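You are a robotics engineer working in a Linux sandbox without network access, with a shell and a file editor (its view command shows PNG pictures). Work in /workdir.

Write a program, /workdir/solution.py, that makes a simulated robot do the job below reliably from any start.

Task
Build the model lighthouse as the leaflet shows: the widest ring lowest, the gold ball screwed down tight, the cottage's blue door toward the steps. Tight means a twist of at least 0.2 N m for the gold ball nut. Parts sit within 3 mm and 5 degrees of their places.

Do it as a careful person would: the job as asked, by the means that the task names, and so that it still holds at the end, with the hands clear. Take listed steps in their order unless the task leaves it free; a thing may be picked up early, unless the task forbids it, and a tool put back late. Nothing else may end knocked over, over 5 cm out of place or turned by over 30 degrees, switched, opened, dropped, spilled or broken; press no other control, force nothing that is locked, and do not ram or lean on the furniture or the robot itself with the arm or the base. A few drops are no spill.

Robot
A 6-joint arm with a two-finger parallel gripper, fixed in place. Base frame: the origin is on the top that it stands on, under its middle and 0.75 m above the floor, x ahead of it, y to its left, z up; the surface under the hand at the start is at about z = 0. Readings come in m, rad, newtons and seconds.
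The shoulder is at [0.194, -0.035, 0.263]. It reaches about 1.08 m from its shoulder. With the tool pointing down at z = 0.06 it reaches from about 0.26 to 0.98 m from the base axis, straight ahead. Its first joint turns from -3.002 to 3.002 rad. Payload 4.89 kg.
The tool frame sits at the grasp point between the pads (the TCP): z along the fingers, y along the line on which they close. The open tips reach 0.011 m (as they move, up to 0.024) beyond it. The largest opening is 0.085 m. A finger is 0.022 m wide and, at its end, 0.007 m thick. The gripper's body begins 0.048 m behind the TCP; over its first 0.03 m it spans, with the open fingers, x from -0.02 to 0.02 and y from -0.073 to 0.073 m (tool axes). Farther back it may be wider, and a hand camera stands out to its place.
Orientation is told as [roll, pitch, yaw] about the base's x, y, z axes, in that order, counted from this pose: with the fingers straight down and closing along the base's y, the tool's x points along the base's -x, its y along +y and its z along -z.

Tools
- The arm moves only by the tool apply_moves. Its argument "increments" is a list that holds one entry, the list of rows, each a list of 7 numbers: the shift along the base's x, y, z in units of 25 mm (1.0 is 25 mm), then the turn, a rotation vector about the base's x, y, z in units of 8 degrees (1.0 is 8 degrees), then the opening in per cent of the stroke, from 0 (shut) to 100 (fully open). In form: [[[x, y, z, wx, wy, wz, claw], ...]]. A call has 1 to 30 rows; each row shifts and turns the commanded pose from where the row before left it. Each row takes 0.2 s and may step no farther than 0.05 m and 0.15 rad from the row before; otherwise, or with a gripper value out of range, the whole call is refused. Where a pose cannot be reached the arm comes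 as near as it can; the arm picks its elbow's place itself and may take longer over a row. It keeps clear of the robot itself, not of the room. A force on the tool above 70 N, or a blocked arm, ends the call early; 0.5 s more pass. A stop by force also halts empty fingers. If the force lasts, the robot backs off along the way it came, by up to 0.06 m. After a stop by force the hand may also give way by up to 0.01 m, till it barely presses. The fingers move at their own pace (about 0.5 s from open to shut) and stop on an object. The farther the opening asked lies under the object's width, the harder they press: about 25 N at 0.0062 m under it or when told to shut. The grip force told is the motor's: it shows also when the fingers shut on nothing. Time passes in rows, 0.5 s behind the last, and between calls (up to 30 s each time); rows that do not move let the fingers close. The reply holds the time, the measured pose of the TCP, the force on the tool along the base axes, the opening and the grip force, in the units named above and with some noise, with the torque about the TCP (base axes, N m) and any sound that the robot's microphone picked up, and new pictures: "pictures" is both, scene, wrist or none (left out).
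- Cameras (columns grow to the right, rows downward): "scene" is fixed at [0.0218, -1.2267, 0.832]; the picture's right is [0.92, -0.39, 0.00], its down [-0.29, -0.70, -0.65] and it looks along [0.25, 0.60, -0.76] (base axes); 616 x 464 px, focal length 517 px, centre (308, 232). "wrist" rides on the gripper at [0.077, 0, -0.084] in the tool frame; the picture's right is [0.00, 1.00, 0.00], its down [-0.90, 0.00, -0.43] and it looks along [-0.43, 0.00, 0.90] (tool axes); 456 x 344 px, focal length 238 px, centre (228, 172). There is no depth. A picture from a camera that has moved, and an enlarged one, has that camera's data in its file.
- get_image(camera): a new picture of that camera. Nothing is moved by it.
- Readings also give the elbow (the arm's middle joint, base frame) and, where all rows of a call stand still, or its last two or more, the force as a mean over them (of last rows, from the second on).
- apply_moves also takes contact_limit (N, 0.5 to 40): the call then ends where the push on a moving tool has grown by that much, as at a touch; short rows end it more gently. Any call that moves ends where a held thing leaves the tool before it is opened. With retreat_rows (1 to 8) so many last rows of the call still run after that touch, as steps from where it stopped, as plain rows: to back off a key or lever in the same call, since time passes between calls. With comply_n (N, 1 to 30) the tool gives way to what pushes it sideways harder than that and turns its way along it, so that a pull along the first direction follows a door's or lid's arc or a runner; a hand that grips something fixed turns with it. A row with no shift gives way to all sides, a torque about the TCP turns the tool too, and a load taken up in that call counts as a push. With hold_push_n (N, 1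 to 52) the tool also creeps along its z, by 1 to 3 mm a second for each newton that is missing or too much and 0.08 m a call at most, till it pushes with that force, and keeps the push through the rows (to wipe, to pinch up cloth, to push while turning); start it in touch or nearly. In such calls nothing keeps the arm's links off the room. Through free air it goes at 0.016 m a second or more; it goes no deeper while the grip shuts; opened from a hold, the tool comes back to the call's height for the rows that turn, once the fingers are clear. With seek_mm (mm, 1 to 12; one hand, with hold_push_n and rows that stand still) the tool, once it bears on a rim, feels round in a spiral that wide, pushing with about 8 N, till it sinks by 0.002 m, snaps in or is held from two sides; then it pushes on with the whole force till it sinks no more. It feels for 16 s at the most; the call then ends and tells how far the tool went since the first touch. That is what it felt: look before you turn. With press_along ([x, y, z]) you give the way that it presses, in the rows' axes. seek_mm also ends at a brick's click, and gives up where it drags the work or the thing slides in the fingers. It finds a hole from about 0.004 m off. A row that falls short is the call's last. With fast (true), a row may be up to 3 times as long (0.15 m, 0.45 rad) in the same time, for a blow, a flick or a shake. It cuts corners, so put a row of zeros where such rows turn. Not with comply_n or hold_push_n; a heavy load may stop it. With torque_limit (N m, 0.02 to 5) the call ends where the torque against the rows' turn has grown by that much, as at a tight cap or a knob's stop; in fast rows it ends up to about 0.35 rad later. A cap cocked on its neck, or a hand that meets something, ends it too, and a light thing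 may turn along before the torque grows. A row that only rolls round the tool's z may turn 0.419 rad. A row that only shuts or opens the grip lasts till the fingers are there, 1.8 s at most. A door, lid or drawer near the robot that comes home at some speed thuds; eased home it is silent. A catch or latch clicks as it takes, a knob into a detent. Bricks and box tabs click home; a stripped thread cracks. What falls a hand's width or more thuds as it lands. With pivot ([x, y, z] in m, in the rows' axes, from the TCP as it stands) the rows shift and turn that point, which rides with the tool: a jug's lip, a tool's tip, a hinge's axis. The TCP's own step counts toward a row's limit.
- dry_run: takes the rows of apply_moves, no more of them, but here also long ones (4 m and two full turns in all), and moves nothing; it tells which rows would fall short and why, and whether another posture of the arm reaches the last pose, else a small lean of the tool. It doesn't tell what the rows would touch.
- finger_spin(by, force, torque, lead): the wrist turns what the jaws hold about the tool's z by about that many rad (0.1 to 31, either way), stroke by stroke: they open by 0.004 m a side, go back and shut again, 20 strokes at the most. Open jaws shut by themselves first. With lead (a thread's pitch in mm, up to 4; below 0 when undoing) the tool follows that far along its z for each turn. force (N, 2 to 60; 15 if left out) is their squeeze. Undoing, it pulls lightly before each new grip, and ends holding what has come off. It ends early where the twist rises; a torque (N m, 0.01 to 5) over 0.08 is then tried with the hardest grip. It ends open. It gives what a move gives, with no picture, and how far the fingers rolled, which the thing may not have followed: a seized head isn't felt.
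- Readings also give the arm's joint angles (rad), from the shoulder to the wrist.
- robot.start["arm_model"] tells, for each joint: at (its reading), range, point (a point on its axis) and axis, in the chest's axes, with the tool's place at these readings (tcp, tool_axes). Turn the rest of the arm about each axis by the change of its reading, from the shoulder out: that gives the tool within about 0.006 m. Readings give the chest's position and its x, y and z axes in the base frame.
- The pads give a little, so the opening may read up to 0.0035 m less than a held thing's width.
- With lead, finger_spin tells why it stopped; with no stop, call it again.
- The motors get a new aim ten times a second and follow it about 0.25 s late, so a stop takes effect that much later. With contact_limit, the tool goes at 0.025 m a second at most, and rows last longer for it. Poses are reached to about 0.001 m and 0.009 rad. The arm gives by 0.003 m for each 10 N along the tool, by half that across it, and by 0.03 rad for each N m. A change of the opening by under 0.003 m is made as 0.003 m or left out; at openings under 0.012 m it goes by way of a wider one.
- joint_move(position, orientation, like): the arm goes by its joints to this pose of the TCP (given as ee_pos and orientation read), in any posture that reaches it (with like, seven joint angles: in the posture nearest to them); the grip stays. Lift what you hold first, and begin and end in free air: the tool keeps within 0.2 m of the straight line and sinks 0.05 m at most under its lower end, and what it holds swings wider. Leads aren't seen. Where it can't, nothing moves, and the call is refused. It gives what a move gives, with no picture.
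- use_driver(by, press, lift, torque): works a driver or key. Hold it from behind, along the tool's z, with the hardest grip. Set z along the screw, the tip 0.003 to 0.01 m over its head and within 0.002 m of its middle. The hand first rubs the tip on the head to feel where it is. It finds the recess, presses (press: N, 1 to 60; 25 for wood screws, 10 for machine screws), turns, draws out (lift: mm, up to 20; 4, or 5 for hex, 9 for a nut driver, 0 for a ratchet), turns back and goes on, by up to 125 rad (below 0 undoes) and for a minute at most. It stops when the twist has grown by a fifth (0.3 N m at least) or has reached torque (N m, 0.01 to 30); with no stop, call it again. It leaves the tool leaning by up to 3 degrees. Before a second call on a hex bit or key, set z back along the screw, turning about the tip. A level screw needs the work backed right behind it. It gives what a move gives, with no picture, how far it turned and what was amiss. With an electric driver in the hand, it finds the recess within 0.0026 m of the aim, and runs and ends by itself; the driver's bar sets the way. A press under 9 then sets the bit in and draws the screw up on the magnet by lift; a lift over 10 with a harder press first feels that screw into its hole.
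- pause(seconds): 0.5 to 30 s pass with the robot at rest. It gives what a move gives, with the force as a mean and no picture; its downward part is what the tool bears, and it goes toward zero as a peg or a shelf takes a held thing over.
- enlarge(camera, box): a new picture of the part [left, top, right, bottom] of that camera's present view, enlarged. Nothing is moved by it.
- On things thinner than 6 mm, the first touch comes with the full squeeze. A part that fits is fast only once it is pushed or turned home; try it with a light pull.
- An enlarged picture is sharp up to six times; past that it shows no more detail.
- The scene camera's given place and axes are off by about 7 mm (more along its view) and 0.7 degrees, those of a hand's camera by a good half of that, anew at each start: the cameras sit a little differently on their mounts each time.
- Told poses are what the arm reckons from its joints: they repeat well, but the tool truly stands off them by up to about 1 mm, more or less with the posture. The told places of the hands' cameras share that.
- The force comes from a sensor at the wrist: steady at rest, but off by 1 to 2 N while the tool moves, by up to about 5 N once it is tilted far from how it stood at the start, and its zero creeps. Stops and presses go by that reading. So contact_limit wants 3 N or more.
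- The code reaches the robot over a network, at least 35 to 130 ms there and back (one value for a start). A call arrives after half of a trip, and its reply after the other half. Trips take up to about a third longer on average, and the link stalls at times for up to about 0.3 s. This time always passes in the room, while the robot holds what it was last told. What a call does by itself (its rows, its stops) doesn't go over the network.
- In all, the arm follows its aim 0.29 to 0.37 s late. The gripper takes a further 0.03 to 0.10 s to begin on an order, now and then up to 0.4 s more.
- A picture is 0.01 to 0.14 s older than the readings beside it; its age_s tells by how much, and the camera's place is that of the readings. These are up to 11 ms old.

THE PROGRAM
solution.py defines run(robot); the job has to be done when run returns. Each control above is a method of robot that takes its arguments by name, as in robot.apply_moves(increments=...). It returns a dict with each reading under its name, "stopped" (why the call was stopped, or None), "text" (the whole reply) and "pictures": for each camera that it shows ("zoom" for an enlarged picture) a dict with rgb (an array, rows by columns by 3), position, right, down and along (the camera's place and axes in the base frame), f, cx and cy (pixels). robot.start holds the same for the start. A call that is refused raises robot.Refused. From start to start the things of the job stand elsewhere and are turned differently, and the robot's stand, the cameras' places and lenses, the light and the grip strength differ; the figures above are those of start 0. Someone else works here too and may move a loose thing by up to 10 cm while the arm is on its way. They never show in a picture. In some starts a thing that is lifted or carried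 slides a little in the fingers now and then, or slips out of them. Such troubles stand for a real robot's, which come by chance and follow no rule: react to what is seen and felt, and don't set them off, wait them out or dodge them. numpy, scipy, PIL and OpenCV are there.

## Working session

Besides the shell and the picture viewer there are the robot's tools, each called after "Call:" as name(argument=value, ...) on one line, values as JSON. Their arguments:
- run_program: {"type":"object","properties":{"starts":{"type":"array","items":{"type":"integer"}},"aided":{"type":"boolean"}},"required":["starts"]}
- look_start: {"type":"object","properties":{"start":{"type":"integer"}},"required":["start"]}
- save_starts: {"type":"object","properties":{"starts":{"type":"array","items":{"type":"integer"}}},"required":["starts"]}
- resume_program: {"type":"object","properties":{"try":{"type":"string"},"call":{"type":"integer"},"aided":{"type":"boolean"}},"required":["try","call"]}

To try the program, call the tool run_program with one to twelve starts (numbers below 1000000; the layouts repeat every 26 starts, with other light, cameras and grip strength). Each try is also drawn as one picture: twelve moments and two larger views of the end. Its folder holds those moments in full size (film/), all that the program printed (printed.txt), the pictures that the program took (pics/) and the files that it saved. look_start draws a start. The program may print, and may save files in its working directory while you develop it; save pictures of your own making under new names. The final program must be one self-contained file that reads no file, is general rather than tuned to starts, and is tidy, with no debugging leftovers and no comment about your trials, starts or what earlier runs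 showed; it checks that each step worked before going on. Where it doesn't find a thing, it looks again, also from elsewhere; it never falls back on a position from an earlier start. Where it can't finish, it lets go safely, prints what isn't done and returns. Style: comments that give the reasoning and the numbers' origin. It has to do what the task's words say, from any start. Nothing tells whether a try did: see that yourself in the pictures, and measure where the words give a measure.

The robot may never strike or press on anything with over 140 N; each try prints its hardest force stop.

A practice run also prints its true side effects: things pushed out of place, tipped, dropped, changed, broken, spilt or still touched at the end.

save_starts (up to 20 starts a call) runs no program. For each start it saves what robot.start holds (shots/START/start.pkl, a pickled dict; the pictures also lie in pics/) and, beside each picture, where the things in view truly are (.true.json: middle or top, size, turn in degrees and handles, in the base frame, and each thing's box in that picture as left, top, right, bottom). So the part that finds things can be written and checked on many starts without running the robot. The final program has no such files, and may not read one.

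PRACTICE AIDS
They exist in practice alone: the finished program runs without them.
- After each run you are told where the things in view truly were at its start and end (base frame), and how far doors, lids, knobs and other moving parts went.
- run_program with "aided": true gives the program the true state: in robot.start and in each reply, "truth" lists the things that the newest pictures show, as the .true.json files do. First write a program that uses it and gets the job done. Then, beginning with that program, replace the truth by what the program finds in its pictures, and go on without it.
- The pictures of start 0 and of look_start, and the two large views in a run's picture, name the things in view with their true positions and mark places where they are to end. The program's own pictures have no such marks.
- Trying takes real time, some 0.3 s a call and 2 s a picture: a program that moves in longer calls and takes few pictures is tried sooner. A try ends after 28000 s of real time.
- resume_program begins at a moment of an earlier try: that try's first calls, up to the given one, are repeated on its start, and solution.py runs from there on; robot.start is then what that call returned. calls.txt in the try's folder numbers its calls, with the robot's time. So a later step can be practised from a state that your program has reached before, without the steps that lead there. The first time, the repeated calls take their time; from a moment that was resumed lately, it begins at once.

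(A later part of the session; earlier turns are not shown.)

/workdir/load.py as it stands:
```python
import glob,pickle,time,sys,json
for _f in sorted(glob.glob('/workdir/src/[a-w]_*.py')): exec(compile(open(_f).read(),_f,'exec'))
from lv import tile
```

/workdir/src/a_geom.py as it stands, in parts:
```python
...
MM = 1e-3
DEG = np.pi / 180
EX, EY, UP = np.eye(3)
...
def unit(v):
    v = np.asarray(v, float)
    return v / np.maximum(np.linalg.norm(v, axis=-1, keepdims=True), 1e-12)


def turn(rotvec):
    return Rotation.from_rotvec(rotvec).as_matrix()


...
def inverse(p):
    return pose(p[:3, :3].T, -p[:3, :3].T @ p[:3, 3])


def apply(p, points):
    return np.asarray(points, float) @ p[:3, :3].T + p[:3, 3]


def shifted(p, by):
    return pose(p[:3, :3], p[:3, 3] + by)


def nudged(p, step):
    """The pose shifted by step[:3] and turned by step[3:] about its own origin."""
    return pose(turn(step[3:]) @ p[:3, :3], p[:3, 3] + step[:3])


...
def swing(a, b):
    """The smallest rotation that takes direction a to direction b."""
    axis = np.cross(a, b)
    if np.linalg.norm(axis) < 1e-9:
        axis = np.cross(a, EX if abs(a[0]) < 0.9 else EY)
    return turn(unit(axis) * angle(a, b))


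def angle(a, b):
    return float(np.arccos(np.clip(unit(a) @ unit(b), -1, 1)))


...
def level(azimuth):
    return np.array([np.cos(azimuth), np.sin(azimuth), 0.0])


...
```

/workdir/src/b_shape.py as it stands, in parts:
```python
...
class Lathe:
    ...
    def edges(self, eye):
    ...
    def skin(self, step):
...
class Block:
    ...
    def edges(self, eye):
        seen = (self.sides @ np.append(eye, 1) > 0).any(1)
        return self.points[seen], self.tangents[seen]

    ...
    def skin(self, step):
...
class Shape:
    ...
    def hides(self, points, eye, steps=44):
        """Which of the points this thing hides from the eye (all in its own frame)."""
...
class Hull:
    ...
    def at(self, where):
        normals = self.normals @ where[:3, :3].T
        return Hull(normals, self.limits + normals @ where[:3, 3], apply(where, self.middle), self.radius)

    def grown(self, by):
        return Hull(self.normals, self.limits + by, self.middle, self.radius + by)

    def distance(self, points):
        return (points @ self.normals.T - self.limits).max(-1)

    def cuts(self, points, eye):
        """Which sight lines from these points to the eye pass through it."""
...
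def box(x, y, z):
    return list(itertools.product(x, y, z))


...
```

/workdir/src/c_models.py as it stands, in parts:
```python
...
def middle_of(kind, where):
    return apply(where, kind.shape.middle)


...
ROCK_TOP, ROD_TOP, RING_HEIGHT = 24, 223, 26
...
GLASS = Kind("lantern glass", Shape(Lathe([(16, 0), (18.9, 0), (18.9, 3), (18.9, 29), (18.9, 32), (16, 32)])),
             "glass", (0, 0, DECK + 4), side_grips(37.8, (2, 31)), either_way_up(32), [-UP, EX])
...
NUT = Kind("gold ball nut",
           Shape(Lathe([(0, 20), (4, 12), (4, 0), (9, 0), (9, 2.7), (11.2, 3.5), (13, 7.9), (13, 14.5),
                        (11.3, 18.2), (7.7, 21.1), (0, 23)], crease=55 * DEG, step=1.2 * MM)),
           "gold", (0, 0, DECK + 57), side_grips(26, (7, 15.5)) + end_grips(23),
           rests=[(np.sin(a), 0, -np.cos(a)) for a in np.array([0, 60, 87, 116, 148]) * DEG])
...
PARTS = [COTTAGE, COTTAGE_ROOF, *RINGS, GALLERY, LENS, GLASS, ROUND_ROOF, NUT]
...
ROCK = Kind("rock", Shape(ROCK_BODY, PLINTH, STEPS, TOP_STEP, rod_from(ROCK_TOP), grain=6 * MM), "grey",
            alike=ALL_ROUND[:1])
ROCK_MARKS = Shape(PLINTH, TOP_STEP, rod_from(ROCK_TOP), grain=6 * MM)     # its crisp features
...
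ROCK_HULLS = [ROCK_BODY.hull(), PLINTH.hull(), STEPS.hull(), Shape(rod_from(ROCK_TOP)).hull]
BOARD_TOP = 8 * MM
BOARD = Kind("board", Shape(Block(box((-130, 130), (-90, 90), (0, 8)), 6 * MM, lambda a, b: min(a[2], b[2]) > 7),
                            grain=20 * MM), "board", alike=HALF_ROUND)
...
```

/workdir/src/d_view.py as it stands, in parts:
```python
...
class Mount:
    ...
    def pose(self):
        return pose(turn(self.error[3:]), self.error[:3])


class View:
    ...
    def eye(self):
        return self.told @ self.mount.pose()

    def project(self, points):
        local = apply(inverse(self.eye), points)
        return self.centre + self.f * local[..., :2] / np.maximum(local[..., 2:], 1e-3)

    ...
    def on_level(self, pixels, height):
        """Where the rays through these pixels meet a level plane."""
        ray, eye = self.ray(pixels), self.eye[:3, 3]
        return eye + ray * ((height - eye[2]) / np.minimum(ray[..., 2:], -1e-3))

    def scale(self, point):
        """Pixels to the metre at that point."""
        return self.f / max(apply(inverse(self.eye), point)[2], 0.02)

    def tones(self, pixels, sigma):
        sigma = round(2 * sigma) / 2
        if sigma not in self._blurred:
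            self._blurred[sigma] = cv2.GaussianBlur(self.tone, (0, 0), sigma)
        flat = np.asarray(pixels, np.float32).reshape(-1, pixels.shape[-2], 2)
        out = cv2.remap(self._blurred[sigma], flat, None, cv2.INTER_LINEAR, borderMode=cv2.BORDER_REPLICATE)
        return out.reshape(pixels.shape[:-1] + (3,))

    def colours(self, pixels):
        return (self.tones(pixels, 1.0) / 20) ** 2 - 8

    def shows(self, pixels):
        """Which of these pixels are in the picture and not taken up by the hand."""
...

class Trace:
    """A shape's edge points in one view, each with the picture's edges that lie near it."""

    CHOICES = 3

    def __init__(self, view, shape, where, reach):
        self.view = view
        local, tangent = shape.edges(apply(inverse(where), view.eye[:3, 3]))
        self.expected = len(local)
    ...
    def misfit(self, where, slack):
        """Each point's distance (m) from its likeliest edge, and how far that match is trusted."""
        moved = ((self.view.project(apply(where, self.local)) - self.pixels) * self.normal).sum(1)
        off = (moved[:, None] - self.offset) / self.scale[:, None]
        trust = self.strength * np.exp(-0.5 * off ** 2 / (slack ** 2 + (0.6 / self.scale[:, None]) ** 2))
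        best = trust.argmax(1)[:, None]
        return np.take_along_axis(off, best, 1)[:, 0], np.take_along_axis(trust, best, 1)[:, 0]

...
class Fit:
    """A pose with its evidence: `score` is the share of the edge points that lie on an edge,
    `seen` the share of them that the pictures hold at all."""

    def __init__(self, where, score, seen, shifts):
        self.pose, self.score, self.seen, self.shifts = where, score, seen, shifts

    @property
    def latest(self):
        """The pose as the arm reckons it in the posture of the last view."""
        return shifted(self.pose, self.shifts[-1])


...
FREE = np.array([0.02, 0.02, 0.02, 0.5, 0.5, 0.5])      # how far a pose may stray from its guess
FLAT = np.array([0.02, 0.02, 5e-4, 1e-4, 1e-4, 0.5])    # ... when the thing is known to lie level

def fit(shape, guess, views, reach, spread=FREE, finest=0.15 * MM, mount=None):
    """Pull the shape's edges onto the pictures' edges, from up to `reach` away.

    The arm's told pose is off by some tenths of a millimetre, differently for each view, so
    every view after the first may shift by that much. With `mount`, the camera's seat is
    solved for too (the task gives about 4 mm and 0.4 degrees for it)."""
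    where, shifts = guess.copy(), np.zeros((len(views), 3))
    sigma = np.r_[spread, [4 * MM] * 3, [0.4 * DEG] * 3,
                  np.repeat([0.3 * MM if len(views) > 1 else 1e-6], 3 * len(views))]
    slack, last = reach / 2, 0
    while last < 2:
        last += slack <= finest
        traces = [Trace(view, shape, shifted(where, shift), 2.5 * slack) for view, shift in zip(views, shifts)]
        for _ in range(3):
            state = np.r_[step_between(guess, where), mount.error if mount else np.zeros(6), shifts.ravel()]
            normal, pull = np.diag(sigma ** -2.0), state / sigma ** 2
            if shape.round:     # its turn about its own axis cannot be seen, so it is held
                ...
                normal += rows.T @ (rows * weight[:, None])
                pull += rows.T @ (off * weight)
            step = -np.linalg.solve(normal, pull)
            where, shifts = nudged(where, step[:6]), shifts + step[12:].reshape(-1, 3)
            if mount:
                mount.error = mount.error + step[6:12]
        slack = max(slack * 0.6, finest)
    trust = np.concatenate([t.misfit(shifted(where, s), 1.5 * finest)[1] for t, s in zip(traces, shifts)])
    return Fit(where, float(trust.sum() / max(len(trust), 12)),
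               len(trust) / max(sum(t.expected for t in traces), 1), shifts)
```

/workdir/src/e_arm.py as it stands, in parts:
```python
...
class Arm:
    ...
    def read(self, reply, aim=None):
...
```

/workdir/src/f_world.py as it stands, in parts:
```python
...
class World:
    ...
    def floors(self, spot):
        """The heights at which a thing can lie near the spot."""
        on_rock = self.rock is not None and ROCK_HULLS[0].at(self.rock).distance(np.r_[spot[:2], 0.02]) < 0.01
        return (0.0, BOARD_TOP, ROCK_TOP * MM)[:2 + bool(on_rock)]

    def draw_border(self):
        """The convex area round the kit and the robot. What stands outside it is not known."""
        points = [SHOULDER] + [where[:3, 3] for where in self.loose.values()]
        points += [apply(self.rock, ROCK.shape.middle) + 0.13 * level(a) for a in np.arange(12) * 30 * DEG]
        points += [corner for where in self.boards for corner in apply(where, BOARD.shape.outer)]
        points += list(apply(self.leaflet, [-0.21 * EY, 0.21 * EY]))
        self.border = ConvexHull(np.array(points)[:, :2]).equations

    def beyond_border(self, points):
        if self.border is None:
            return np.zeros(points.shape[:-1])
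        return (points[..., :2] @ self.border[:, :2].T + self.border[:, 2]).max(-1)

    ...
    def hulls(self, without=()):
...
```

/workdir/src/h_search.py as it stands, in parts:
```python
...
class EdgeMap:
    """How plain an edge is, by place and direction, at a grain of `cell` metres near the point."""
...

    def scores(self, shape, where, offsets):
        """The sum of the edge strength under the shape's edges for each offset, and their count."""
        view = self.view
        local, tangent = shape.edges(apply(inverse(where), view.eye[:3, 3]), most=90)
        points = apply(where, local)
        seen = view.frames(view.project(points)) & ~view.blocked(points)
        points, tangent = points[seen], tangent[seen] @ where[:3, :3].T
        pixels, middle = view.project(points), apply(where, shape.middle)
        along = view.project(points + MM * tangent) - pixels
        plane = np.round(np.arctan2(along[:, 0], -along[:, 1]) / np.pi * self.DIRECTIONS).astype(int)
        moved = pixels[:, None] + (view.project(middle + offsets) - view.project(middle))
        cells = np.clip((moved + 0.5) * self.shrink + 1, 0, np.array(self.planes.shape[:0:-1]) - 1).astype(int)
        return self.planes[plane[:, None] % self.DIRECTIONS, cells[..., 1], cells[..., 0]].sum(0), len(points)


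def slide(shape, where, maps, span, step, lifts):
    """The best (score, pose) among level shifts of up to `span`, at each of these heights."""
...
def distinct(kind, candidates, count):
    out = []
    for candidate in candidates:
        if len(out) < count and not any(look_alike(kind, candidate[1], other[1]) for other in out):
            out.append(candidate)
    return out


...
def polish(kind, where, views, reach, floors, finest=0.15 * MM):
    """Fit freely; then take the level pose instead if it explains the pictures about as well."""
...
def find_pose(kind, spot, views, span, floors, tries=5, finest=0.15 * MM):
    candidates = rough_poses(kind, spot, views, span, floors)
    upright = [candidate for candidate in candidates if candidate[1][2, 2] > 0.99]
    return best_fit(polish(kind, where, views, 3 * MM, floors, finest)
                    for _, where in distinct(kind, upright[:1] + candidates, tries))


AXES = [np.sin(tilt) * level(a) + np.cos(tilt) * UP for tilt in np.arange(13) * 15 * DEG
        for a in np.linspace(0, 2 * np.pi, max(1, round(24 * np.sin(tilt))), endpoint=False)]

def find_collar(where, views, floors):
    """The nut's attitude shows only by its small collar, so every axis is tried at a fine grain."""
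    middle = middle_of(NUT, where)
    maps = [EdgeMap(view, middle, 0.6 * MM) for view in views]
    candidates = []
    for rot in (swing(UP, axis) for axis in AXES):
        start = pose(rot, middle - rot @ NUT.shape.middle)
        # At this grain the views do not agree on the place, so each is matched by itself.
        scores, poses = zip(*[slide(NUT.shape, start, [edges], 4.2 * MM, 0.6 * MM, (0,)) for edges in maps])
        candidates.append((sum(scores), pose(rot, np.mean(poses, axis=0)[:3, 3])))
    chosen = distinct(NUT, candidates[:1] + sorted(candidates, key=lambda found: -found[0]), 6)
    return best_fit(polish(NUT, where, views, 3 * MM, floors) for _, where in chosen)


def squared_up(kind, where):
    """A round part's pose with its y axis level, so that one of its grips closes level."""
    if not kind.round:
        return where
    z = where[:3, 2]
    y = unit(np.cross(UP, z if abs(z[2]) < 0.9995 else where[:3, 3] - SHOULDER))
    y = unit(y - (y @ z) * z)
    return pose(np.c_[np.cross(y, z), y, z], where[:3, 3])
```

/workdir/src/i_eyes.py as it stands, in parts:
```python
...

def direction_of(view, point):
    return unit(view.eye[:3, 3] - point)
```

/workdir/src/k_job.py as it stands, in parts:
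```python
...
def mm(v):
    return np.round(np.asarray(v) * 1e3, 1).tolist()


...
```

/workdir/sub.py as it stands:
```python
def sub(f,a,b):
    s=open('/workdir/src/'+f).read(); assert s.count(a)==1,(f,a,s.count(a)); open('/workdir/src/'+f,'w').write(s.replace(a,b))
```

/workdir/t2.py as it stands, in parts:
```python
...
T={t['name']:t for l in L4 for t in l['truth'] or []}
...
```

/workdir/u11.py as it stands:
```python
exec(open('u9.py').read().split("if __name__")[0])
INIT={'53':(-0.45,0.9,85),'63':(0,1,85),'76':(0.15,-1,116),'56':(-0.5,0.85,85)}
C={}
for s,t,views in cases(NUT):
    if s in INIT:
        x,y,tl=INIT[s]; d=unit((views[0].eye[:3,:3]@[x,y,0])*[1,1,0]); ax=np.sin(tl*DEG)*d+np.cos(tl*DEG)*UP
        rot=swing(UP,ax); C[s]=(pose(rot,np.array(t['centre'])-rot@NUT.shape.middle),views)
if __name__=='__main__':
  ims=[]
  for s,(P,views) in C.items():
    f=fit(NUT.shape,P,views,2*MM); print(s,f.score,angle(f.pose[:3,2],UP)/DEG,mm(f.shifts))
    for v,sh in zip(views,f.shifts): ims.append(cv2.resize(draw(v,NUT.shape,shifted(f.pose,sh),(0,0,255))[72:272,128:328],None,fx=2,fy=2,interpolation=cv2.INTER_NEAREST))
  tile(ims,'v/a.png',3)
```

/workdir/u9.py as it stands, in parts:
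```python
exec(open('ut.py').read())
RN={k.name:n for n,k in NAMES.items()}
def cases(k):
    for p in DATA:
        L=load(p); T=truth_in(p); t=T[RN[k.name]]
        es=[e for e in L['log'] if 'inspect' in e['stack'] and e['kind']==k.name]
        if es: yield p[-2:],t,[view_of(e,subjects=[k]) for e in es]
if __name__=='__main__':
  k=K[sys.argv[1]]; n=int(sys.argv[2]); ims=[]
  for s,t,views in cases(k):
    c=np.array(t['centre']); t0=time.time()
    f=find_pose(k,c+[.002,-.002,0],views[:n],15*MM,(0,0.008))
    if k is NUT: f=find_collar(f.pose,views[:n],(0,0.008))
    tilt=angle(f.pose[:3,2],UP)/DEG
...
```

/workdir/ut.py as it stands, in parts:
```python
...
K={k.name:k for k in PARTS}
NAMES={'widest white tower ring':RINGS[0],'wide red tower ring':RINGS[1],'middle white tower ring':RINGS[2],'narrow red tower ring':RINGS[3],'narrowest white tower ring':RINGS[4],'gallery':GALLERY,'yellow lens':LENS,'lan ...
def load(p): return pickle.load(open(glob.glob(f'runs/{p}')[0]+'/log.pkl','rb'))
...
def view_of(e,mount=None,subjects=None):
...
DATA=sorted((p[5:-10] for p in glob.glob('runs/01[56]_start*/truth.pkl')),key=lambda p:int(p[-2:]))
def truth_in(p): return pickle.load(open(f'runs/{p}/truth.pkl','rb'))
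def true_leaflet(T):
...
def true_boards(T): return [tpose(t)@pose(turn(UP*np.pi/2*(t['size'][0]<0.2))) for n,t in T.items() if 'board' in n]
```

```bash
cd /workdir && cat > u12.py <<'EOF'
exec(open('ut.py').read())
from scipy.optimize import least_squares
from multiprocessing import Pool
RN={k.name:n for n,k in NAMES.items()}
def corr(shape,f,views):
    out=[]
    for v,s in zip(views,f.shifts):
        w=shifted(f.pose,s); t=Trace(v,shape,w,0.8*MM)
        if len(t.local)<8: out.append(None); continue
        off,tr=t.misfit(w,0.3*MM); ok=tr>0.4
        tgt=(t.pixels-(off*t.scale)[:,None]*t.normal-v.centre)/v.f
        out.append((v.told,t.local[ok],t.normal[ok],tgt[ok],t.scale[ok]) if ok.sum()>8 else None)
    return out
def job(p):
    L=load(p); T=truth_in(p); m=L['log'][-1]['mount']; objs=[]
    es=[e for e in L['log'] if 'calibrate' in e['stack']]
    views=[view_of(e,m) for e in es]; views=[v for v in views if v.size[0]/v.scale(L['log'][-1]['rock'][:3,3])<0.25]
    f=fit(ROCK_MARKS,L['log'][-1]['rock'],views,2*MM,FLAT); objs.append((f.pose,corr(ROCK_MARKS,f,views),True))
    for k in PARTS:
        es=[e for e in L['log'] if 'inspect' in e['stack'] and e['kind']==k.name]; t=T[RN[k.name]]
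        if not es or k is GLASS or (k is NUT and t['tilt']>4): continue
        views=[view_of(e,m,[k]) for e in es]; f=find_pose(k,np.array(t['centre']),views,6*MM,(0,0.008))
        if t['tilt']==0: f.pose0=shifted(f.pose,(t['centre'][2]-middle_of(k,f.pose)[2])*UP)
        objs.append((getattr(f,'pose0',f.pose),corr(k.shape,f,views),t['tilt']==0))
    res=[]
    for mode in range(3):
        def resid(x,detail=False):
            M=pose(turn(x[3:6]),x[:3]); r=[x[:3]/0.006,x[3:6]/0.01,x[6:8]/[0.03 if mode>0 else 1e-6,0.05 if mode>1 else 1e-6]]; i=8; sh=[]; rr=[]
            for P,cs,flat in objs:
                r.append(x[i:i+6]/(FLAT if flat else FREE)); W=nudged(P,x[i:i+6]); i+=6
                for c in cs:
                    if c is None: continue
                    told,loc,nrm,tgt,sc=c; s=x[i:i+3]; i+=3; r.append(s/0.0005); sh.append(s)
                    q=apply(inverse(told@M),apply(W,loc)+s); u=q[:,:2]/q[:,2:]; u=u*(1+x[6]+x[7]*(u**2).sum(1,keepdims=True))
                    d=((u-tgt)*nrm).sum(1)*q[:,2]; rr.append(d); r.append(d/0.00012*np.sqrt(min(1,40/len(d))))
            if detail: return np.array(sh),np.concatenate(rr)
            return np.concatenate(r)
        n=8+sum(6+3*sum(c is not None for c in cs) for _,cs,_ in objs); x=np.zeros(n); x[:6]=m
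        s=least_squares(resid,x,x_scale=1e-3,max_nfev=6); sh,rr=resid(s.x,True)
        res.append('cost %4d sh %.2f rms %.3f z %5.1f f %+.3f k %+.3f'%(s.cost*2,np.sqrt((sh**2).sum(1).mean())*1e3,rr.std()*1e3,s.x[2]*1e3,s.x[6],s.x[7]))
    return p[-2:]+' z0 %5.1f | '%(m[2]*1e3)+' | '.join(res)
if __name__=='__main__':
    for r in Pool(2).imap(job,DATA): print(r,flush=True)
EOF
OMP_NUM_THREADS=1 python3 u12.py
```

```text
52 z0 -12.6 | cost  764 sh 1.21 rms 0.132 z  -9.5 f -0.000 k -0.000 | cost  751 sh 1.18 rms 0.132 z  -8.4 f -0.007 k -0.000 | cost  735 sh 1.21 rms 0.131 z  -7.6 f -0.009 k -0.004
53 z0  -5.4 | cost  335 sh 1.29 rms 0.105 z  -4.3 f -0.000 k -0.000 | cost  334 sh 1.28 rms 0.105 z  -4.0 f -0.002 k -0.000 | cost  303 sh 1.08 rms 0.103 z  -2.6 f -0.005 k -0.006
54 z0  -3.6 | cost  703 sh 0.93 rms 0.161 z  -3.3 f -0.000 k +0.000 | cost  703 sh 0.94 rms 0.161 z  -3.3 f -0.000 k +0.000 | cost  701 sh 0.93 rms 0.161 z  -3.4 f -0.000 k +0.001
55 z0   3.7 | cost  740 sh 1.09 rms 0.146 z   4.2 f -0.000 k +0.000 | cost  703 sh 1.08 rms 0.142 z   5.8 f -0.011 k -0.000 | cost  704 sh 1.08 rms 0.142 z   5.9 f -0.011 k -0.001
56 z0   0.7 | cost  747 sh 0.99 rms 0.143 z   1.9 f -0.000 k -0.000 | cost  742 sh 0.98 rms 0.143 z   2.4 f -0.003 k -0.000 | cost  687 sh 1.06 rms 0.137 z   4.5 f -0.010 k -0.006
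57 z0  -4.0 | cost  751 sh 1.19 rms 0.127 z  -3.3 f -0.000 k -0.000 | cost  752 sh 1.19 rms 0.127 z  -3.3 f -0.000 k -0.000 | cost  656 sh 0.97 rms 0.123 z  -0.9 f -0.008 k -0.010
58 z0  -5.2 | cost  545 sh 1.01 rms 0.124 z  -4.4 f -0.000 k -0.000 | cost  545 sh 1.01 rms 0.124 z  -4.3 f -0.001 k -0.000 | cost  513 sh 1.04 rms 0.119 z  -3.2 f -0.004 k -0.006
59 z0 -10.3 | cost  591 sh 1.51 rms 0.125 z -10.8 f -0.000 k -0.000 | cost  588 sh 1.48 rms 0.125 z -10.2 f -0.003 k -0.000 | cost  531 sh 1.20 rms 0.122 z  -8.2 f -0.008 k -0.008
60 z0  -4.7 | cost  430 sh 0.90 rms 0.120 z  -4.6 f -0.000 k -0.000 | cost  429 sh 0.91 rms 0.119 z  -4.2 f -0.002 k -0.000 | cost  428 sh 0.91 rms 0.119 z  -4.0 f -0.002 k -0.001
61 z0   1.5 | cost  689 sh 0.67 rms 0.129 z   2.8 f +0.000 k -0.000 | cost  689 sh 0.66 rms 0.129 z   2.6 f +0.001 k -0.000 | cost  652 sh 0.67 rms 0.126 z   4.1 f -0.005 k -0.006
62 z0   3.9 | cost 1000 sh 1.03 rms 0.145 z   4.8 f -0.000 k -0.000 | cost  991 sh 1.01 rms 0.146 z   5.4 f -0.004 k -0.000 | cost  988 sh 0.99 rms 0.145 z   5.9 f -0.007 k -0.002
63 z0  -2.3 | cost  526 sh 1.40 rms 0.120 z  -1.1 f -0.000 k -0.000 | cost  512 sh 1.36 rms 0.120 z   0.0 f -0.007 k -0.000 | cost  496 sh 1.29 rms 0.119 z   0.8 f -0.009 k -0.004
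64 z0  -4.7 | cost  865 sh 1.30 rms 0.134 z  -2.8 f -0.000 k -0.000 | cost  864 sh 1.30 rms 0.134 z  -2.7 f -0.001 k -0.000 | cost  858 sh 1.32 rms 0.133 z  -2.3 f -0.001 k -0.002
65 z0 -10.3 | cost  874 sh 1.25 rms 0.165 z  -8.9 f -0.000 k -0.000 | cost  846 sh 1.26 rms 0.163 z  -7.2 f -0.010 k -0.000 | cost  745 sh 1.07 rms 0.156 z  -4.4 f -0.019 k -0.009
66 z0   2.6 | cost  521 sh 0.83 rms 0.108 z   3.5 f +0.000 k -0.000 | cost  508 sh 0.82 rms 0.106 z   2.3 f +0.007 k -0.000 | cost  484 sh 0.78 rms 0.104 z   3.3 f +0.004 k -0.005
67 z0   4.9 | cost  478 sh 1.11 rms 0.109 z   6.5 f -0.000 k -0.000 | cost  478 sh 1.11 rms 0.109 z   6.6 f -0.000 k -0.000 | cost  473 sh 1.12 rms 0.109 z   7.1 f -0.002 k -0.003
69 z0   1.6 | cost  494 sh 1.18 rms 0.116 z   1.2 f -0.000 k -0.000 | cost  497 sh 1.21 rms 0.115 z   1.8 f -0.004 k -0.000 | cost  475 sh 1.07 rms 0.114 z   2.9 f -0.008 k -0.004
70 z0   0.4 | cost 1027 sh 1.12 rms 0.149 z   1.2 f -0.000 k -0.000 | cost 1021 sh 1.16 rms 0.148 z   1.6 f -0.003 k -0.000 | cost  966 sh 1.15 rms 0.145 z   3.2 f -0.008 k -0.005
71 z0   1.2 | cost  873 sh 0.74 rms 0.136 z   2.3 f -0.000 k -0.000 | cost  856 sh 0.79 rms 0.134 z   3.3 f -0.007 k -0.000 | cost  835 sh 0.85 rms 0.132 z   4.3 f -0.011 k -0.004
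72 z0  -4.9 | cost  478 sh 1.04 rms 0.127 z  -4.2 f +0.000 k -0.000 | cost  471 sh 1.15 rms 0.123 z  -6.3 f +0.010 k -0.000 | cost  435 sh 1.00 rms 0.120 z  -3.9 f +0.003 k -0.009
73 z0  -5.8 | cost  806 sh 1.36 rms 0.135 z  -3.8 f -0.000 k -0.000 | cost  777 sh 1.30 rms 0.133 z  -2.5 f -0.009 k -0.000 | cost  725 sh 1.30 rms 0.129 z  -0.6 f -0.016 k -0.007
74 z0  -6.2 | cost  995 sh 1.35 rms 0.161 z  -5.0 f -0.000 k -0.000 | cost  988 sh 1.29 rms 0.161 z  -4.1 f -0.006 k -0.000 | cost  936 sh 1.51 rms 0.154 z  -1.9 f -0.014 k -0.007
76 z0  -0.9 | cost  351 sh 1.48 rms 0.129 z  -1.1 f +0.000 k -0.000 | cost  346 sh 1.57 rms 0.126 z  -2.3 f +0.006 k -0.000 | cost  320 sh 1.38 rms 0.125 z  -0.8 f +0.003 k -0.007
```

```bash
cd /workdir && python3 - <<'EOF'
from sub import sub
sub('d_view.py','''FLAT = np.array([0.02, 0.02, 5e-4, 1e-4, 1e-4, 0.5]) ''','''FLAT = np.array([0.02, 0.02, 1e-3, 1e-4, 1e-4, 0.5]) ''')
sub('d_view.py','np.repeat([0.3 * MM if','np.repeat([0.6 * MM if')
sub('d_view.py','''The arm's told pose is off by some tenths of a millimetre, differently for each view, so
    every view after the first may shift by that much.''','''The arm's told pose is off by up to a millimetre, differently for each view, so every
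    view may shift by about that much.''')
EOF
cat > u13.py <<'EOF'
exec(open('u11.py').read().rsplit("if __name__",1)[0])
for s,(P,views) in C.items():
    f=polish(NUT,P,views,3*MM,(0,0.008)); print(s,'right',round(f.score,2),round(angle(f.pose[:3,2],UP)/DEG),mm(f.shifts))
    middle=middle_of(NUT,f.pose); maps=[EdgeMap(v,middle,0.6*MM) for v in views]; c=[]
    for ax in AXES:
        rot=swing(UP,ax); start=pose(rot,middle-rot@NUT.shape.middle)
        sc=[slide(NUT.shape,start,[e],4.2*MM,0.6*MM,(0,))[0] for e in maps]; c.append((sum(sc),np.round(sc,2),round(angle(ax,f.pose[:3,2])/DEG),round(angle(ax,UP)/DEG)))
    c.sort(key=lambda x:-x[0]); print(c[:4]); print([(i,x) for i,x in enumerate(c) if x[2]<12])
EOF
python3 u13.py
```

```text
53 right 0.61 84 [[-0.6, -0.8, 0.7], [0.7, -0.2, -0.5], [-0.1, 1.0, -0.2]]
[(np.float32(1.8130289), array([0.59, 0.85, 0.37], dtype=float32), 25, 60), (np.float32(1.8109493), array([0.64, 0.81, 0.36], dtype=float32), 69, 15), (np.float32(1.7901695), array([0.6 , 0.83, 0.35], dtype=float32), 40, 45), (np.float32(1.7797091), array([0.59, 0.81, 0.38], dtype=float32), 61, 30)]
[(26, (np.float32(1.634433), array([0.47, 0.8 , 0.37], dtype=float32), 9, 90)), (35, (np.float32(1.5730672), array([0.45, 0.77, 0.36], dtype=float32), 10, 90))]
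56 right 0.71 84 [[0.5, -0.1, 1.0], [-0.6, -1.5, -1.3], [0.1, 1.7, 0.3]]
[(np.float32(1.974977), array([0.53, 0.79, 0.65], dtype=float32), 13, 75), (np.float32(1.9583639), array([0.51, 0.83, 0.62], dtype=float32), 71, 30), (np.float32(1.9571252), array([0.56, 0.81, 0.58], dtype=float32), 77, 15), (np.float32(1.94227), array([0.56, 0.78, 0.6 ], dtype=float32), 76, 15)]
[(10, (np.float32(1.9138813), array([0.53, 0.85, 0.54], dtype=float32), 6, 90)), (29, (np.float32(1.7878376), array([0.51, 0.81, 0.46], dtype=float32), 11, 75))]
63 right 0.7 84 [[-0.8, -1.0, 0.7], [-0.6, 1.0, -0.3], [1.5, 0.0, -0.4]]
[(np.float32(2.1234179), array([0.56, 0.78, 0.78], dtype=float32), 87, 30), (np.float32(2.109088), array([0.63, 0.74, 0.74], dtype=float32), 97, 45), (np.float32(2.0758026), array([0.61, 0.7 , 0.76], dtype=float32), 72, 30), (np.float32(2.0592172), array([0.55, 0.74, 0.77], dtype=float32), 93, 15)]
[(13, (np.float32(1.960345), array([0.63, 0.59, 0.73], dtype=float32), 9, 75)), (20, (np.float32(1.905711), array([0.56, 0.6 , 0.75], dtype=float32), 7, 90))]
76 right 0.69 115 [[0.8, 2.0, 0.8], [-0.8, 0.4, -0.4], [0.0, -2.3, -0.4]]
[(np.float32(2.363928), array([0.83, 0.66, 0.87], dtype=float32), 160, 45), (np.float32(2.3058114), array([0.85, 0.66, 0.8 ], dtype=float32), 128, 15), (np.float32(2.2962365), array([0.82, 0.65, 0.83], dtype=float32), 144, 45), (np.float32(2.2883396), array([0.81, 0.67, 0.8 ], dtype=float32), 115, 15)]
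[(72, (np.float32(1.7112095), array([0.54, 0.49, 0.68], dtype=float32), 8, 120)), (81, (np.float32(1.6551766), array([0.55, 0.47, 0.63], dtype=float32), 11, 105)), (86, (np.float32(1.6235563), array([0.57, 0.45, 0.6 ], dtype=float32), 10, 120))]
```

```bash
cd /workdir && python3 - <<'EOF'
from sub import sub
s=open('src/h_search.py').read()
a=s.index('def find_collar'); b=s.index('def squared_up')
s=s[:a]+'''def find_collar(where, views, floors):
    """The nut's attitude shows only by its small collar, so every axis is tried at a fine grain.

    Its round outline fits any attitude fairly well. So the length of edge that a pose explains
    is counted, not its share, less the 0.3 of it that a pose explains by chance."""
    middle, cell = middle_of(NUT, where), 0.7 * MM
    maps = [EdgeMap(view, middle, cell) for view in views]
    offsets = cell * np.array(box(range(-6, 7), range(-6, 7), (0,)))
    candidates = []
    for rot in (swing(UP, axis) for axis in AXES):
        start = pose(rot, middle - rot @ NUT.shape.middle)
        # At this grain the views do not agree on the place, so each is matched by itself.
        matches = [edges.scores(NUT.shape, start, offsets, most=None) for edges in maps]
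        candidates.append((sum(sums.max() - 0.3 * count for sums, count in matches),
                           shifted(start, np.mean([offsets[sums.argmax()] for sums, _ in matches], axis=0))))
    chosen = distinct(NUT, candidates[:1] + sorted(candidates, key=lambda found: -found[0]), 8)
    return max((polish(NUT, start, views, 3 * MM, floors) for _, start in chosen),
               key=lambda one: one.count * (one.score - 0.3))


'''+s[b:]
open('src/h_search.py','w').write(s)
sub('h_search.py','def scores(self, shape, where, offsets):','def scores(self, shape, where, offsets, most=90):')
sub('h_search.py','most=90)\n        points','most)\n        points')
sub('d_view.py','''    """A pose with its evidence: `score` is the share of the edge points that lie on an edge,
    `seen` the share of them that the pictures hold at all."""

    def __init__(self, where, score, seen, shifts):
        self.pose, self.score, self.seen, self.shifts = where, score, seen, shifts
''','''    """A pose with its evidence. The pictures hold `count` of the shape's edge points, which is
    the share `seen` of them all; the share `score` of these lie on an edge."""

    def __init__(self, where, shifts, trust, expected):
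        self.pose, self.shifts, self.count = where, shifts, len(trust)
        self.score, self.seen = float(trust.sum() / max(len(trust), 12)), len(trust) / max(expected, 1)
''')
sub('d_view.py','''    return Fit(where, float(trust.sum() / max(len(trust), 12)),
               len(trust) / max(sum(t.expected for t in traces), 1), shifts)''','''    return Fit(where, shifts, trust, sum(trace.expected for trace in traces))''')
EOF
export OMP_NUM_THREADS=1; python3 u9.py 'gold ball nut' 2 > v/g.txt & python3 u9.py 'gold ball nut' 3 53,63,76; wait; cat v/g.txt
```

```text
52 tilt 0 0.0 score 0.77 seen 0.97 [-1.3, 1.5, 2.2] [2.3, 1.6, 1.3] 3.9 
53 tilt 85 83.9 score 0.61 seen 0.93 [1.0, 0.8, 1.5] [1.2, 0.9, 1.0] 4.0 
54 tilt 0 0.0 score 0.83 seen 0.96 [0.8, 1.1, -0.7] [0.4, 0.6, 0.5] 3.9 
55 tilt 0 0.0 score 0.81 seen 1.00 [0.1, -1.3, -0.9] [1.3, 0.6, 0.9] 3.9 
56 tilt 85 83.8 score 0.70 seen 0.97 [-1.0, 1.0, 1.4] [1.1, 2.1, 1.7] 3.9 
57 tilt 0 0.0 score 0.74 seen 0.96 [-0.9, -0.4, -0.5] [1.6, 2.1, 1.2] 4.1 
58 tilt 0 0.0 score 0.80 seen 0.96 [0.9, -0.5, -0.2] [0.4, 0.8, 0.8] 4.0 
59 tilt 0 0.0 score 0.83 seen 1.00 [-0.1, 0.8, -2.3] [2.0, 1.5, 1.1] 3.8 
60 tilt 0 0.0 score 0.86 seen 1.00 [-0.9, -0.0, -0.8] [1.6, 1.0, 0.9] 3.7 
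61 tilt 0 0.0 score 0.79 seen 1.00 [-0.2, 0.3, 0.9] [0.7, 0.8, 0.4] 4.1 
62 tilt 0 0.0 score 0.78 seen 1.00 [0.3, 0.0, -1.0] [1.0, 0.5, 1.0] 3.8 
63 tilt 85 84.1 score 0.70 seen 0.98 [0.6, 0.2, 1.8] [1.5, 1.2, 1.5] 3.8 
64 tilt 0 0.0 score 0.88 seen 1.00 [0.2, -0.3, 0.7] [0.6, 1.0, 1.4] 3.9 
65 tilt 0 0.0 score 0.72 seen 0.93 [-1.0, -0.7, 1.7] [1.6, 1.1, 0.9] 3.7 
66 tilt 0 0.0 score 0.84 seen 1.00 [-0.4, 0.2, 0.1] [0.8, 0.9, 1.1] 3.8 
67 tilt 0 0.0 score 0.83 seen 0.98 [-0.2, 0.8, 1.0] [0.9, 1.3, 1.0] 3.6 
69 tilt 0 0.0 score 0.83 seen 1.00 [0.1, -0.3, -1.8] [1.7, 1.2, 1.0] 3.9 
70 tilt 0 0.0 score 0.80 seen 1.00 [0.2, 0.4, 0.1] [1.3, 1.1, 0.6] 3.8 
71 tilt 0 0.0 score 0.85 seen 1.00 [0.0, -0.2, -0.2] [0.8, 1.2, 1.4] 4.0 
72 tilt 0 0.0 score 0.82 seen 1.00 [-0.3, -0.2, -1.1] [1.4, 1.6, 1.2] 4.0 
73 tilt 0 0.0 score 0.79 seen 1.00 [-0.6, 0.7, 1.5] [1.9, 1.6, 0.9] 3.9 
74 tilt 0 0.0 score 0.80 seen 1.00 [-1.4, -0.1, -0.1] [1.3, 0.8, 1.1] 3.9 
76 tilt 116 115.1 score 0.69 seen 1.00 [-2.7, -0.5, 1.4] [2.3, 1.0, 2.4] 3.9 
52 tilt 0 0.0 score 0.79 seen 0.96 [-1.1, 1.0, 1.8] [1.8, 2.1] 2.5 
53 tilt 85 81.7 score 0.69 seen 0.96 [0.9, 0.3, 0.8] [0.6, 0.6] 2.5 
54 tilt 0 0.0 score 0.85 seen 0.94 [0.9, 1.3, -0.7] [0.4, 0.4] 2.6 
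55 tilt 0 0.0 score 0.85 seen 1.00 [-0.2, -1.5, -1.1] [0.9, 0.8] 2.5 
56 tilt 85 83.6 score 0.75 seen 0.95 [-1.4, 0.2, 1.7] [1.4, 1.4] 2.6 
57 tilt 0 0.0 score 0.74 seen 0.94 [-0.3, -0.3, -0.5] [1.7, 1.7] 2.6 
58 tilt 0 0.0 score 0.86 seen 0.94 [0.8, -0.9, -0.1] [0.4, 0.5] 2.4 
59 tilt 0 0.0 score 0.93 seen 1.00 [-0.5, 0.4, -2.4] [1.9, 1.3] 2.4 
60 tilt 0 0.0 score 0.90 seen 1.00 [-0.9, 0.2, -1.1] [1.3, 1.1] 2.5 
61 tilt 0 0.0 score 0.84 seen 1.00 [-0.4, 0.2, 0.4] [1.0, 1.3] 2.6 
62 tilt 0 0.0 score 0.78 seen 1.00 [0.6, -0.4, -1.4] [0.6, 0.3] 2.5 
63 tilt 85 84.3 score 0.66 seen 0.97 [-0.2, 0.3, 2.0] [1.2, 1.2] 2.6 
64 tilt 0 0.0 score 0.90 seen 1.00 [0.8, -0.3, 0.5] [0.5, 0.5] 2.4 
65 tilt 0 0.0 score 0.82 seen 0.89 [-0.8, -1.1, 1.7] [1.3, 1.2] 2.4 
66 tilt 0 0.0 score 0.85 seen 1.00 [-0.4, -0.4, -0.0] [0.6, 0.7] 2.4 
67 tilt 0 0.0 score 0.83 seen 1.00 [-0.5, 0.3, 0.8] [0.7, 1.1] 2.4 
69 tilt 0 0.0 score 0.90 seen 1.00 [-0.1, 0.2, -1.8] [1.6, 1.2] 2.4 
70 tilt 0 0.0 score 0.84 seen 1.00 [0.2, 0.6, -0.1] [1.1, 1.3] 2.4 
71 tilt 0 0.0 score 0.92 seen 1.00 [0.1, -0.9, -0.4] [0.7, 0.7] 2.3 
72 tilt 0 0.0 score 0.89 seen 1.00 [-0.6, -0.7, -1.1] [1.5, 1.3] 2.3 
73 tilt 0 0.0 score 0.82 seen 1.00 [-0.8, -0.4, 1.0] [1.1, 1.3] 2.3 
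74 tilt 0 36.3 score 0.77 seen 1.00 [-3.0, -0.1, -0.1] [2.6, 2.6] 2.5 <<<
76 tilt 116 25.9 score 0.67 seen 0.97 [-3.3, -0.3, 1.5] [1.4, 1.4] 2.4 <<<
```

```bash
cd /workdir && cat > src/h_tell.py <<'EOF'


# ----------------------------------------------------------------------------
# Noticing the small parts, and telling which is which
# ----------------------------------------------------------------------------

# The ranges of green over red, blue over red, and red against the wood round it. They are taken
# with the rock as neutral grey, and leave room for glare and shade.
COLOURS = {"white": ((0.83, 1.2), (0.68, 1.4), (0.55, 9)), "red": ((0, 0.52), (0, 0.5), (0.35, 9)),
           "brick": ((0.45, 0.67), (0, 0.48), (0.4, 9)), "dark": ((0.8, 1.4), (0.6, 1.9), (0, 0.5)),
           "yellow": ((0.72, 0.9), (0, 0.3), (0.4, 9)), "gold": ((0.58, 0.745), (0, 0.3), (0.35, 9)),
           "glass": ((0.78, 1.1), (0.5, 1.1), (0.4, 1.1)), "wood": ((0.6, 0.88), (0, 0.68), (0.55, 9))}


def grey_of(rock, views):
    """The colour of the rock's top, relative to its red: the camera's colour cast."""
    points = apply(rock, np.array(box(np.linspace(10, 60, 6), np.linspace(-45, 25, 8), (ROCK_TOP,))) * MM)
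    colour = np.median(np.vstack([view.colours(view.project(points)) for view in views]), axis=0)
    return colour / colour[0]


def has_colour(name, colours, view, grey):
    r, g, b = np.moveaxis(colours / grey, -1, 0) + 1
    measures = (g / r, b / r, r / np.median(view.rgb[::4, ::4, 0]))
    return np.all([(low <= value) & (value <= high) for value, (low, high) in zip(measures, COLOURS[name])], axis=0)


def around(spot, radii):
    return np.array([spot + r * level(a) for r in radii for a in np.arange(0, 2 * np.pi, 0.004 / r)])


def unexplained_spots(view, world, grey):
    """Yields places where edges run in more than one direction and no known thing accounts for them.

    The world is asked anew each time, so a part that has been told is not reported twice."""
    cell, count = 1.5 * MM, 480
    steps = (np.arange(count) - count // 2) * cell
    centre = view.on_level(view.centre * [1, 0.65], BOARD_TOP + MM)
    grid = centre + np.stack(np.broadcast_arrays(steps[:, None], steps, 0), -1)
    pixels = view.project(grid)
    top = view.tones(pixels, max(0.6 * cell * view.scale(centre), 0.5))
    gx, gy = cv2.Sobel(top, -1, 1, 0, scale=1 / 8), cv2.Sobel(top, -1, 0, 1, scale=1 / 8)
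    tensor = np.stack([(gx * gx).sum(2), (gx * gy).sum(2), (gy * gy).sum(2)], -1)
    power = tensor[..., 0] + tensor[..., 2] + 1e-6
    tensor *= (np.clip((np.sqrt(power) - 5) / 6, 0, 1) / power * view.shows(pixels))[..., None]
    coarse = grid[1::3, 1::3].reshape(-1, 3)
    ignored = (world.beyond_border(coarse) > 0.13) | (direction_of(view, coarse)[:, 2] < 0.6)
    for where in world.boards:
        ignored |= np.abs((np.abs(apply(inverse(where), coarse)[:, :2]) - BOARD.shape.outer.max(0)[:2]).max(1)) < 5 * MM
    body = ROCK_HULLS[0].at(world.rock)
    on_top = view.on_level(view.project(coarse), ROCK_TOP * MM) - 0.02 * UP
    ignored |= body.grown(5 * MM).cuts(coarse, view.eye[:3, 3]) & (body.distance(on_top) > -0.019)
    fixed = [hull.at(world.rock) for hull in ROCK_HULLS[1:]]
    while True:
        known = ignored.copy()
        for hull in fixed + world.hulls(without=[BOARD, ROCK]):
            known |= hull.grown(5 * MM).cuts(coarse, view.eye[:3, 3])
        free = ~np.kron(known.reshape(count // 3, -1), np.ones((3, 3), bool))
        xx, xy, yy = np.moveaxis(cv2.GaussianBlur(tensor * free[..., None], (0, 0), 0.012 / cell), -1, 0)
        crossing = (xx + yy) / 2 - np.hypot((xx - yy) / 2, xy)
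        if crossing.max() < 0.015:
            return
        peak = grid.reshape(-1, 3)[crossing.argmax()]
        ignored |= np.linalg.norm(coarse - peak, axis=1) < 0.02
        spot = view.on_level(view.project(peak), 0.02)
        ring = view.project(around(spot, [0.035]))
        wood = has_colour("wood", view.colours(view.project(around(peak, [0.045]))), view, grey)
        if view.shows(ring).mean() > 0.85 and (wood.mean() > 0.25 or len(world.floors(spot)) > 2):
            yield spot, crossing.max()


def colour_of(kind, where, view):
    points = kind.shape.skin[::3]
    points = apply(where, points[~kind.shape.hides(points, apply(inverse(where), view.eye[:3, 3]))])
    return np.median(view.colours(view.project(points)), axis=0)


def identify(kinds, spot, view, floors, grey):
    """The (kind, fit) that best explains an enlarged picture of the spot, or None."""
    near = view.colours(view.project(around(spot, np.arange(4, 30, 4) * MM)))
    found = []
    for kind in kinds:
        if has_colour(kind.colour, near, view, grey).mean() > 0.04:
            one = find_pose(kind, spot, [view], 21 * MM, floors, tries=3, finest=0.3 * MM)
            if one.seen > 0.5 and has_colour(kind.colour, colour_of(kind, one.pose, view), view, grey):
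                found.append((kind, one))
    return max(found, key=lambda pair: pair[1].score, default=None)
EOF
python3 - <<'EOF'
from sub import sub
sub('i_eyes.py','''

def direction_of(view, point):
    return unit(view.eye[:3, 3] - point)''','')
sub('d_view.py','''class Trace:''','''def direction_of(view, point):
    return unit(view.eye[:3, 3] - point)


class Trace:''')
EOF
cat > u14.py <<'EOF'
exec(open('ut.py').read())
from multiprocessing import Pool
RN={k.name:n for n,k in NAMES.items()}
def job(p):
    L=load(p); T=truth_in(p); out=[]
    W=World(); W.rock=L['log'][-1]['rock']; W.boards=true_boards(T); W.leaflet=true_leaflet(T); W.draw_border()
    grey=grey_of(W.rock,[view_of(e) for e in L['log'] if 'calibrate' in e['stack']][1:2])
    C={k:np.array(T[RN[k.name]]['centre']) for k in PARTS}; t0=time.time()
    zooms={K[e['kind']]:e for e in L['log'] if 'scan' in e['stack'] and e['zoom']}
    vis=set()
    for e in L['log']:
        if 'scan' in e['stack'] and not e['zoom']:
            v=view_of(e)
            vis|={k for k in PARTS if v.shows(v.project(around(C[k],[0.04]))).all()}
            for spot,val in unexplained_spots(v,W,grey):
                k=min(PARTS,key=lambda k:np.linalg.norm(C[k]-spot)); d=np.linalg.norm((C[k]-spot)[:2])
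                z=view_of(zooms[k]) if d<0.03 else v
                r=identify(PARTS,spot,z,W.floors(spot),grey)
                tag='%s d%d v%.3f'%(k.name[:10] if d<0.03 else 'FALSE',d*1e3,val)
                if r:
                    err=np.linalg.norm(middle_of(r[0],r[1].pose)-C[r[0]])
                    tag+=' -> %s %.2f'%('ok' if err<0.012 else 'WRONG '+r[0].name,r[1].score)
                    if r[1].score>0.45: W.loose[r[0]]=r[1].pose
                    if err<0.012 and r[1].score>0.6 and val>0.03: continue
                out.append(tag)
    return '%s n=%d missed %s %.0fs: '%(p[-2:],len(W.loose),[k.name for k in vis if k not in W.loose],time.time()-t0)+'; '.join(out)
if __name__=='__main__':
    for r in Pool(2).imap(job,DATA): print(r,flush=True)
EOF
OMP_NUM_THREADS=1 python3 u14.py
```

```text
Still running in the background as job /tmp/bash_jobs.1000/8c299ae94cbb (pid 4122).
```

```bash
sleep 20; cat /tmp/bash_jobs.1000/8c299ae94cbb/stdout /tmp/bash_jobs.1000/8c299ae94cbb/stderr | cut -c1-900
```

```text
(no output)
```

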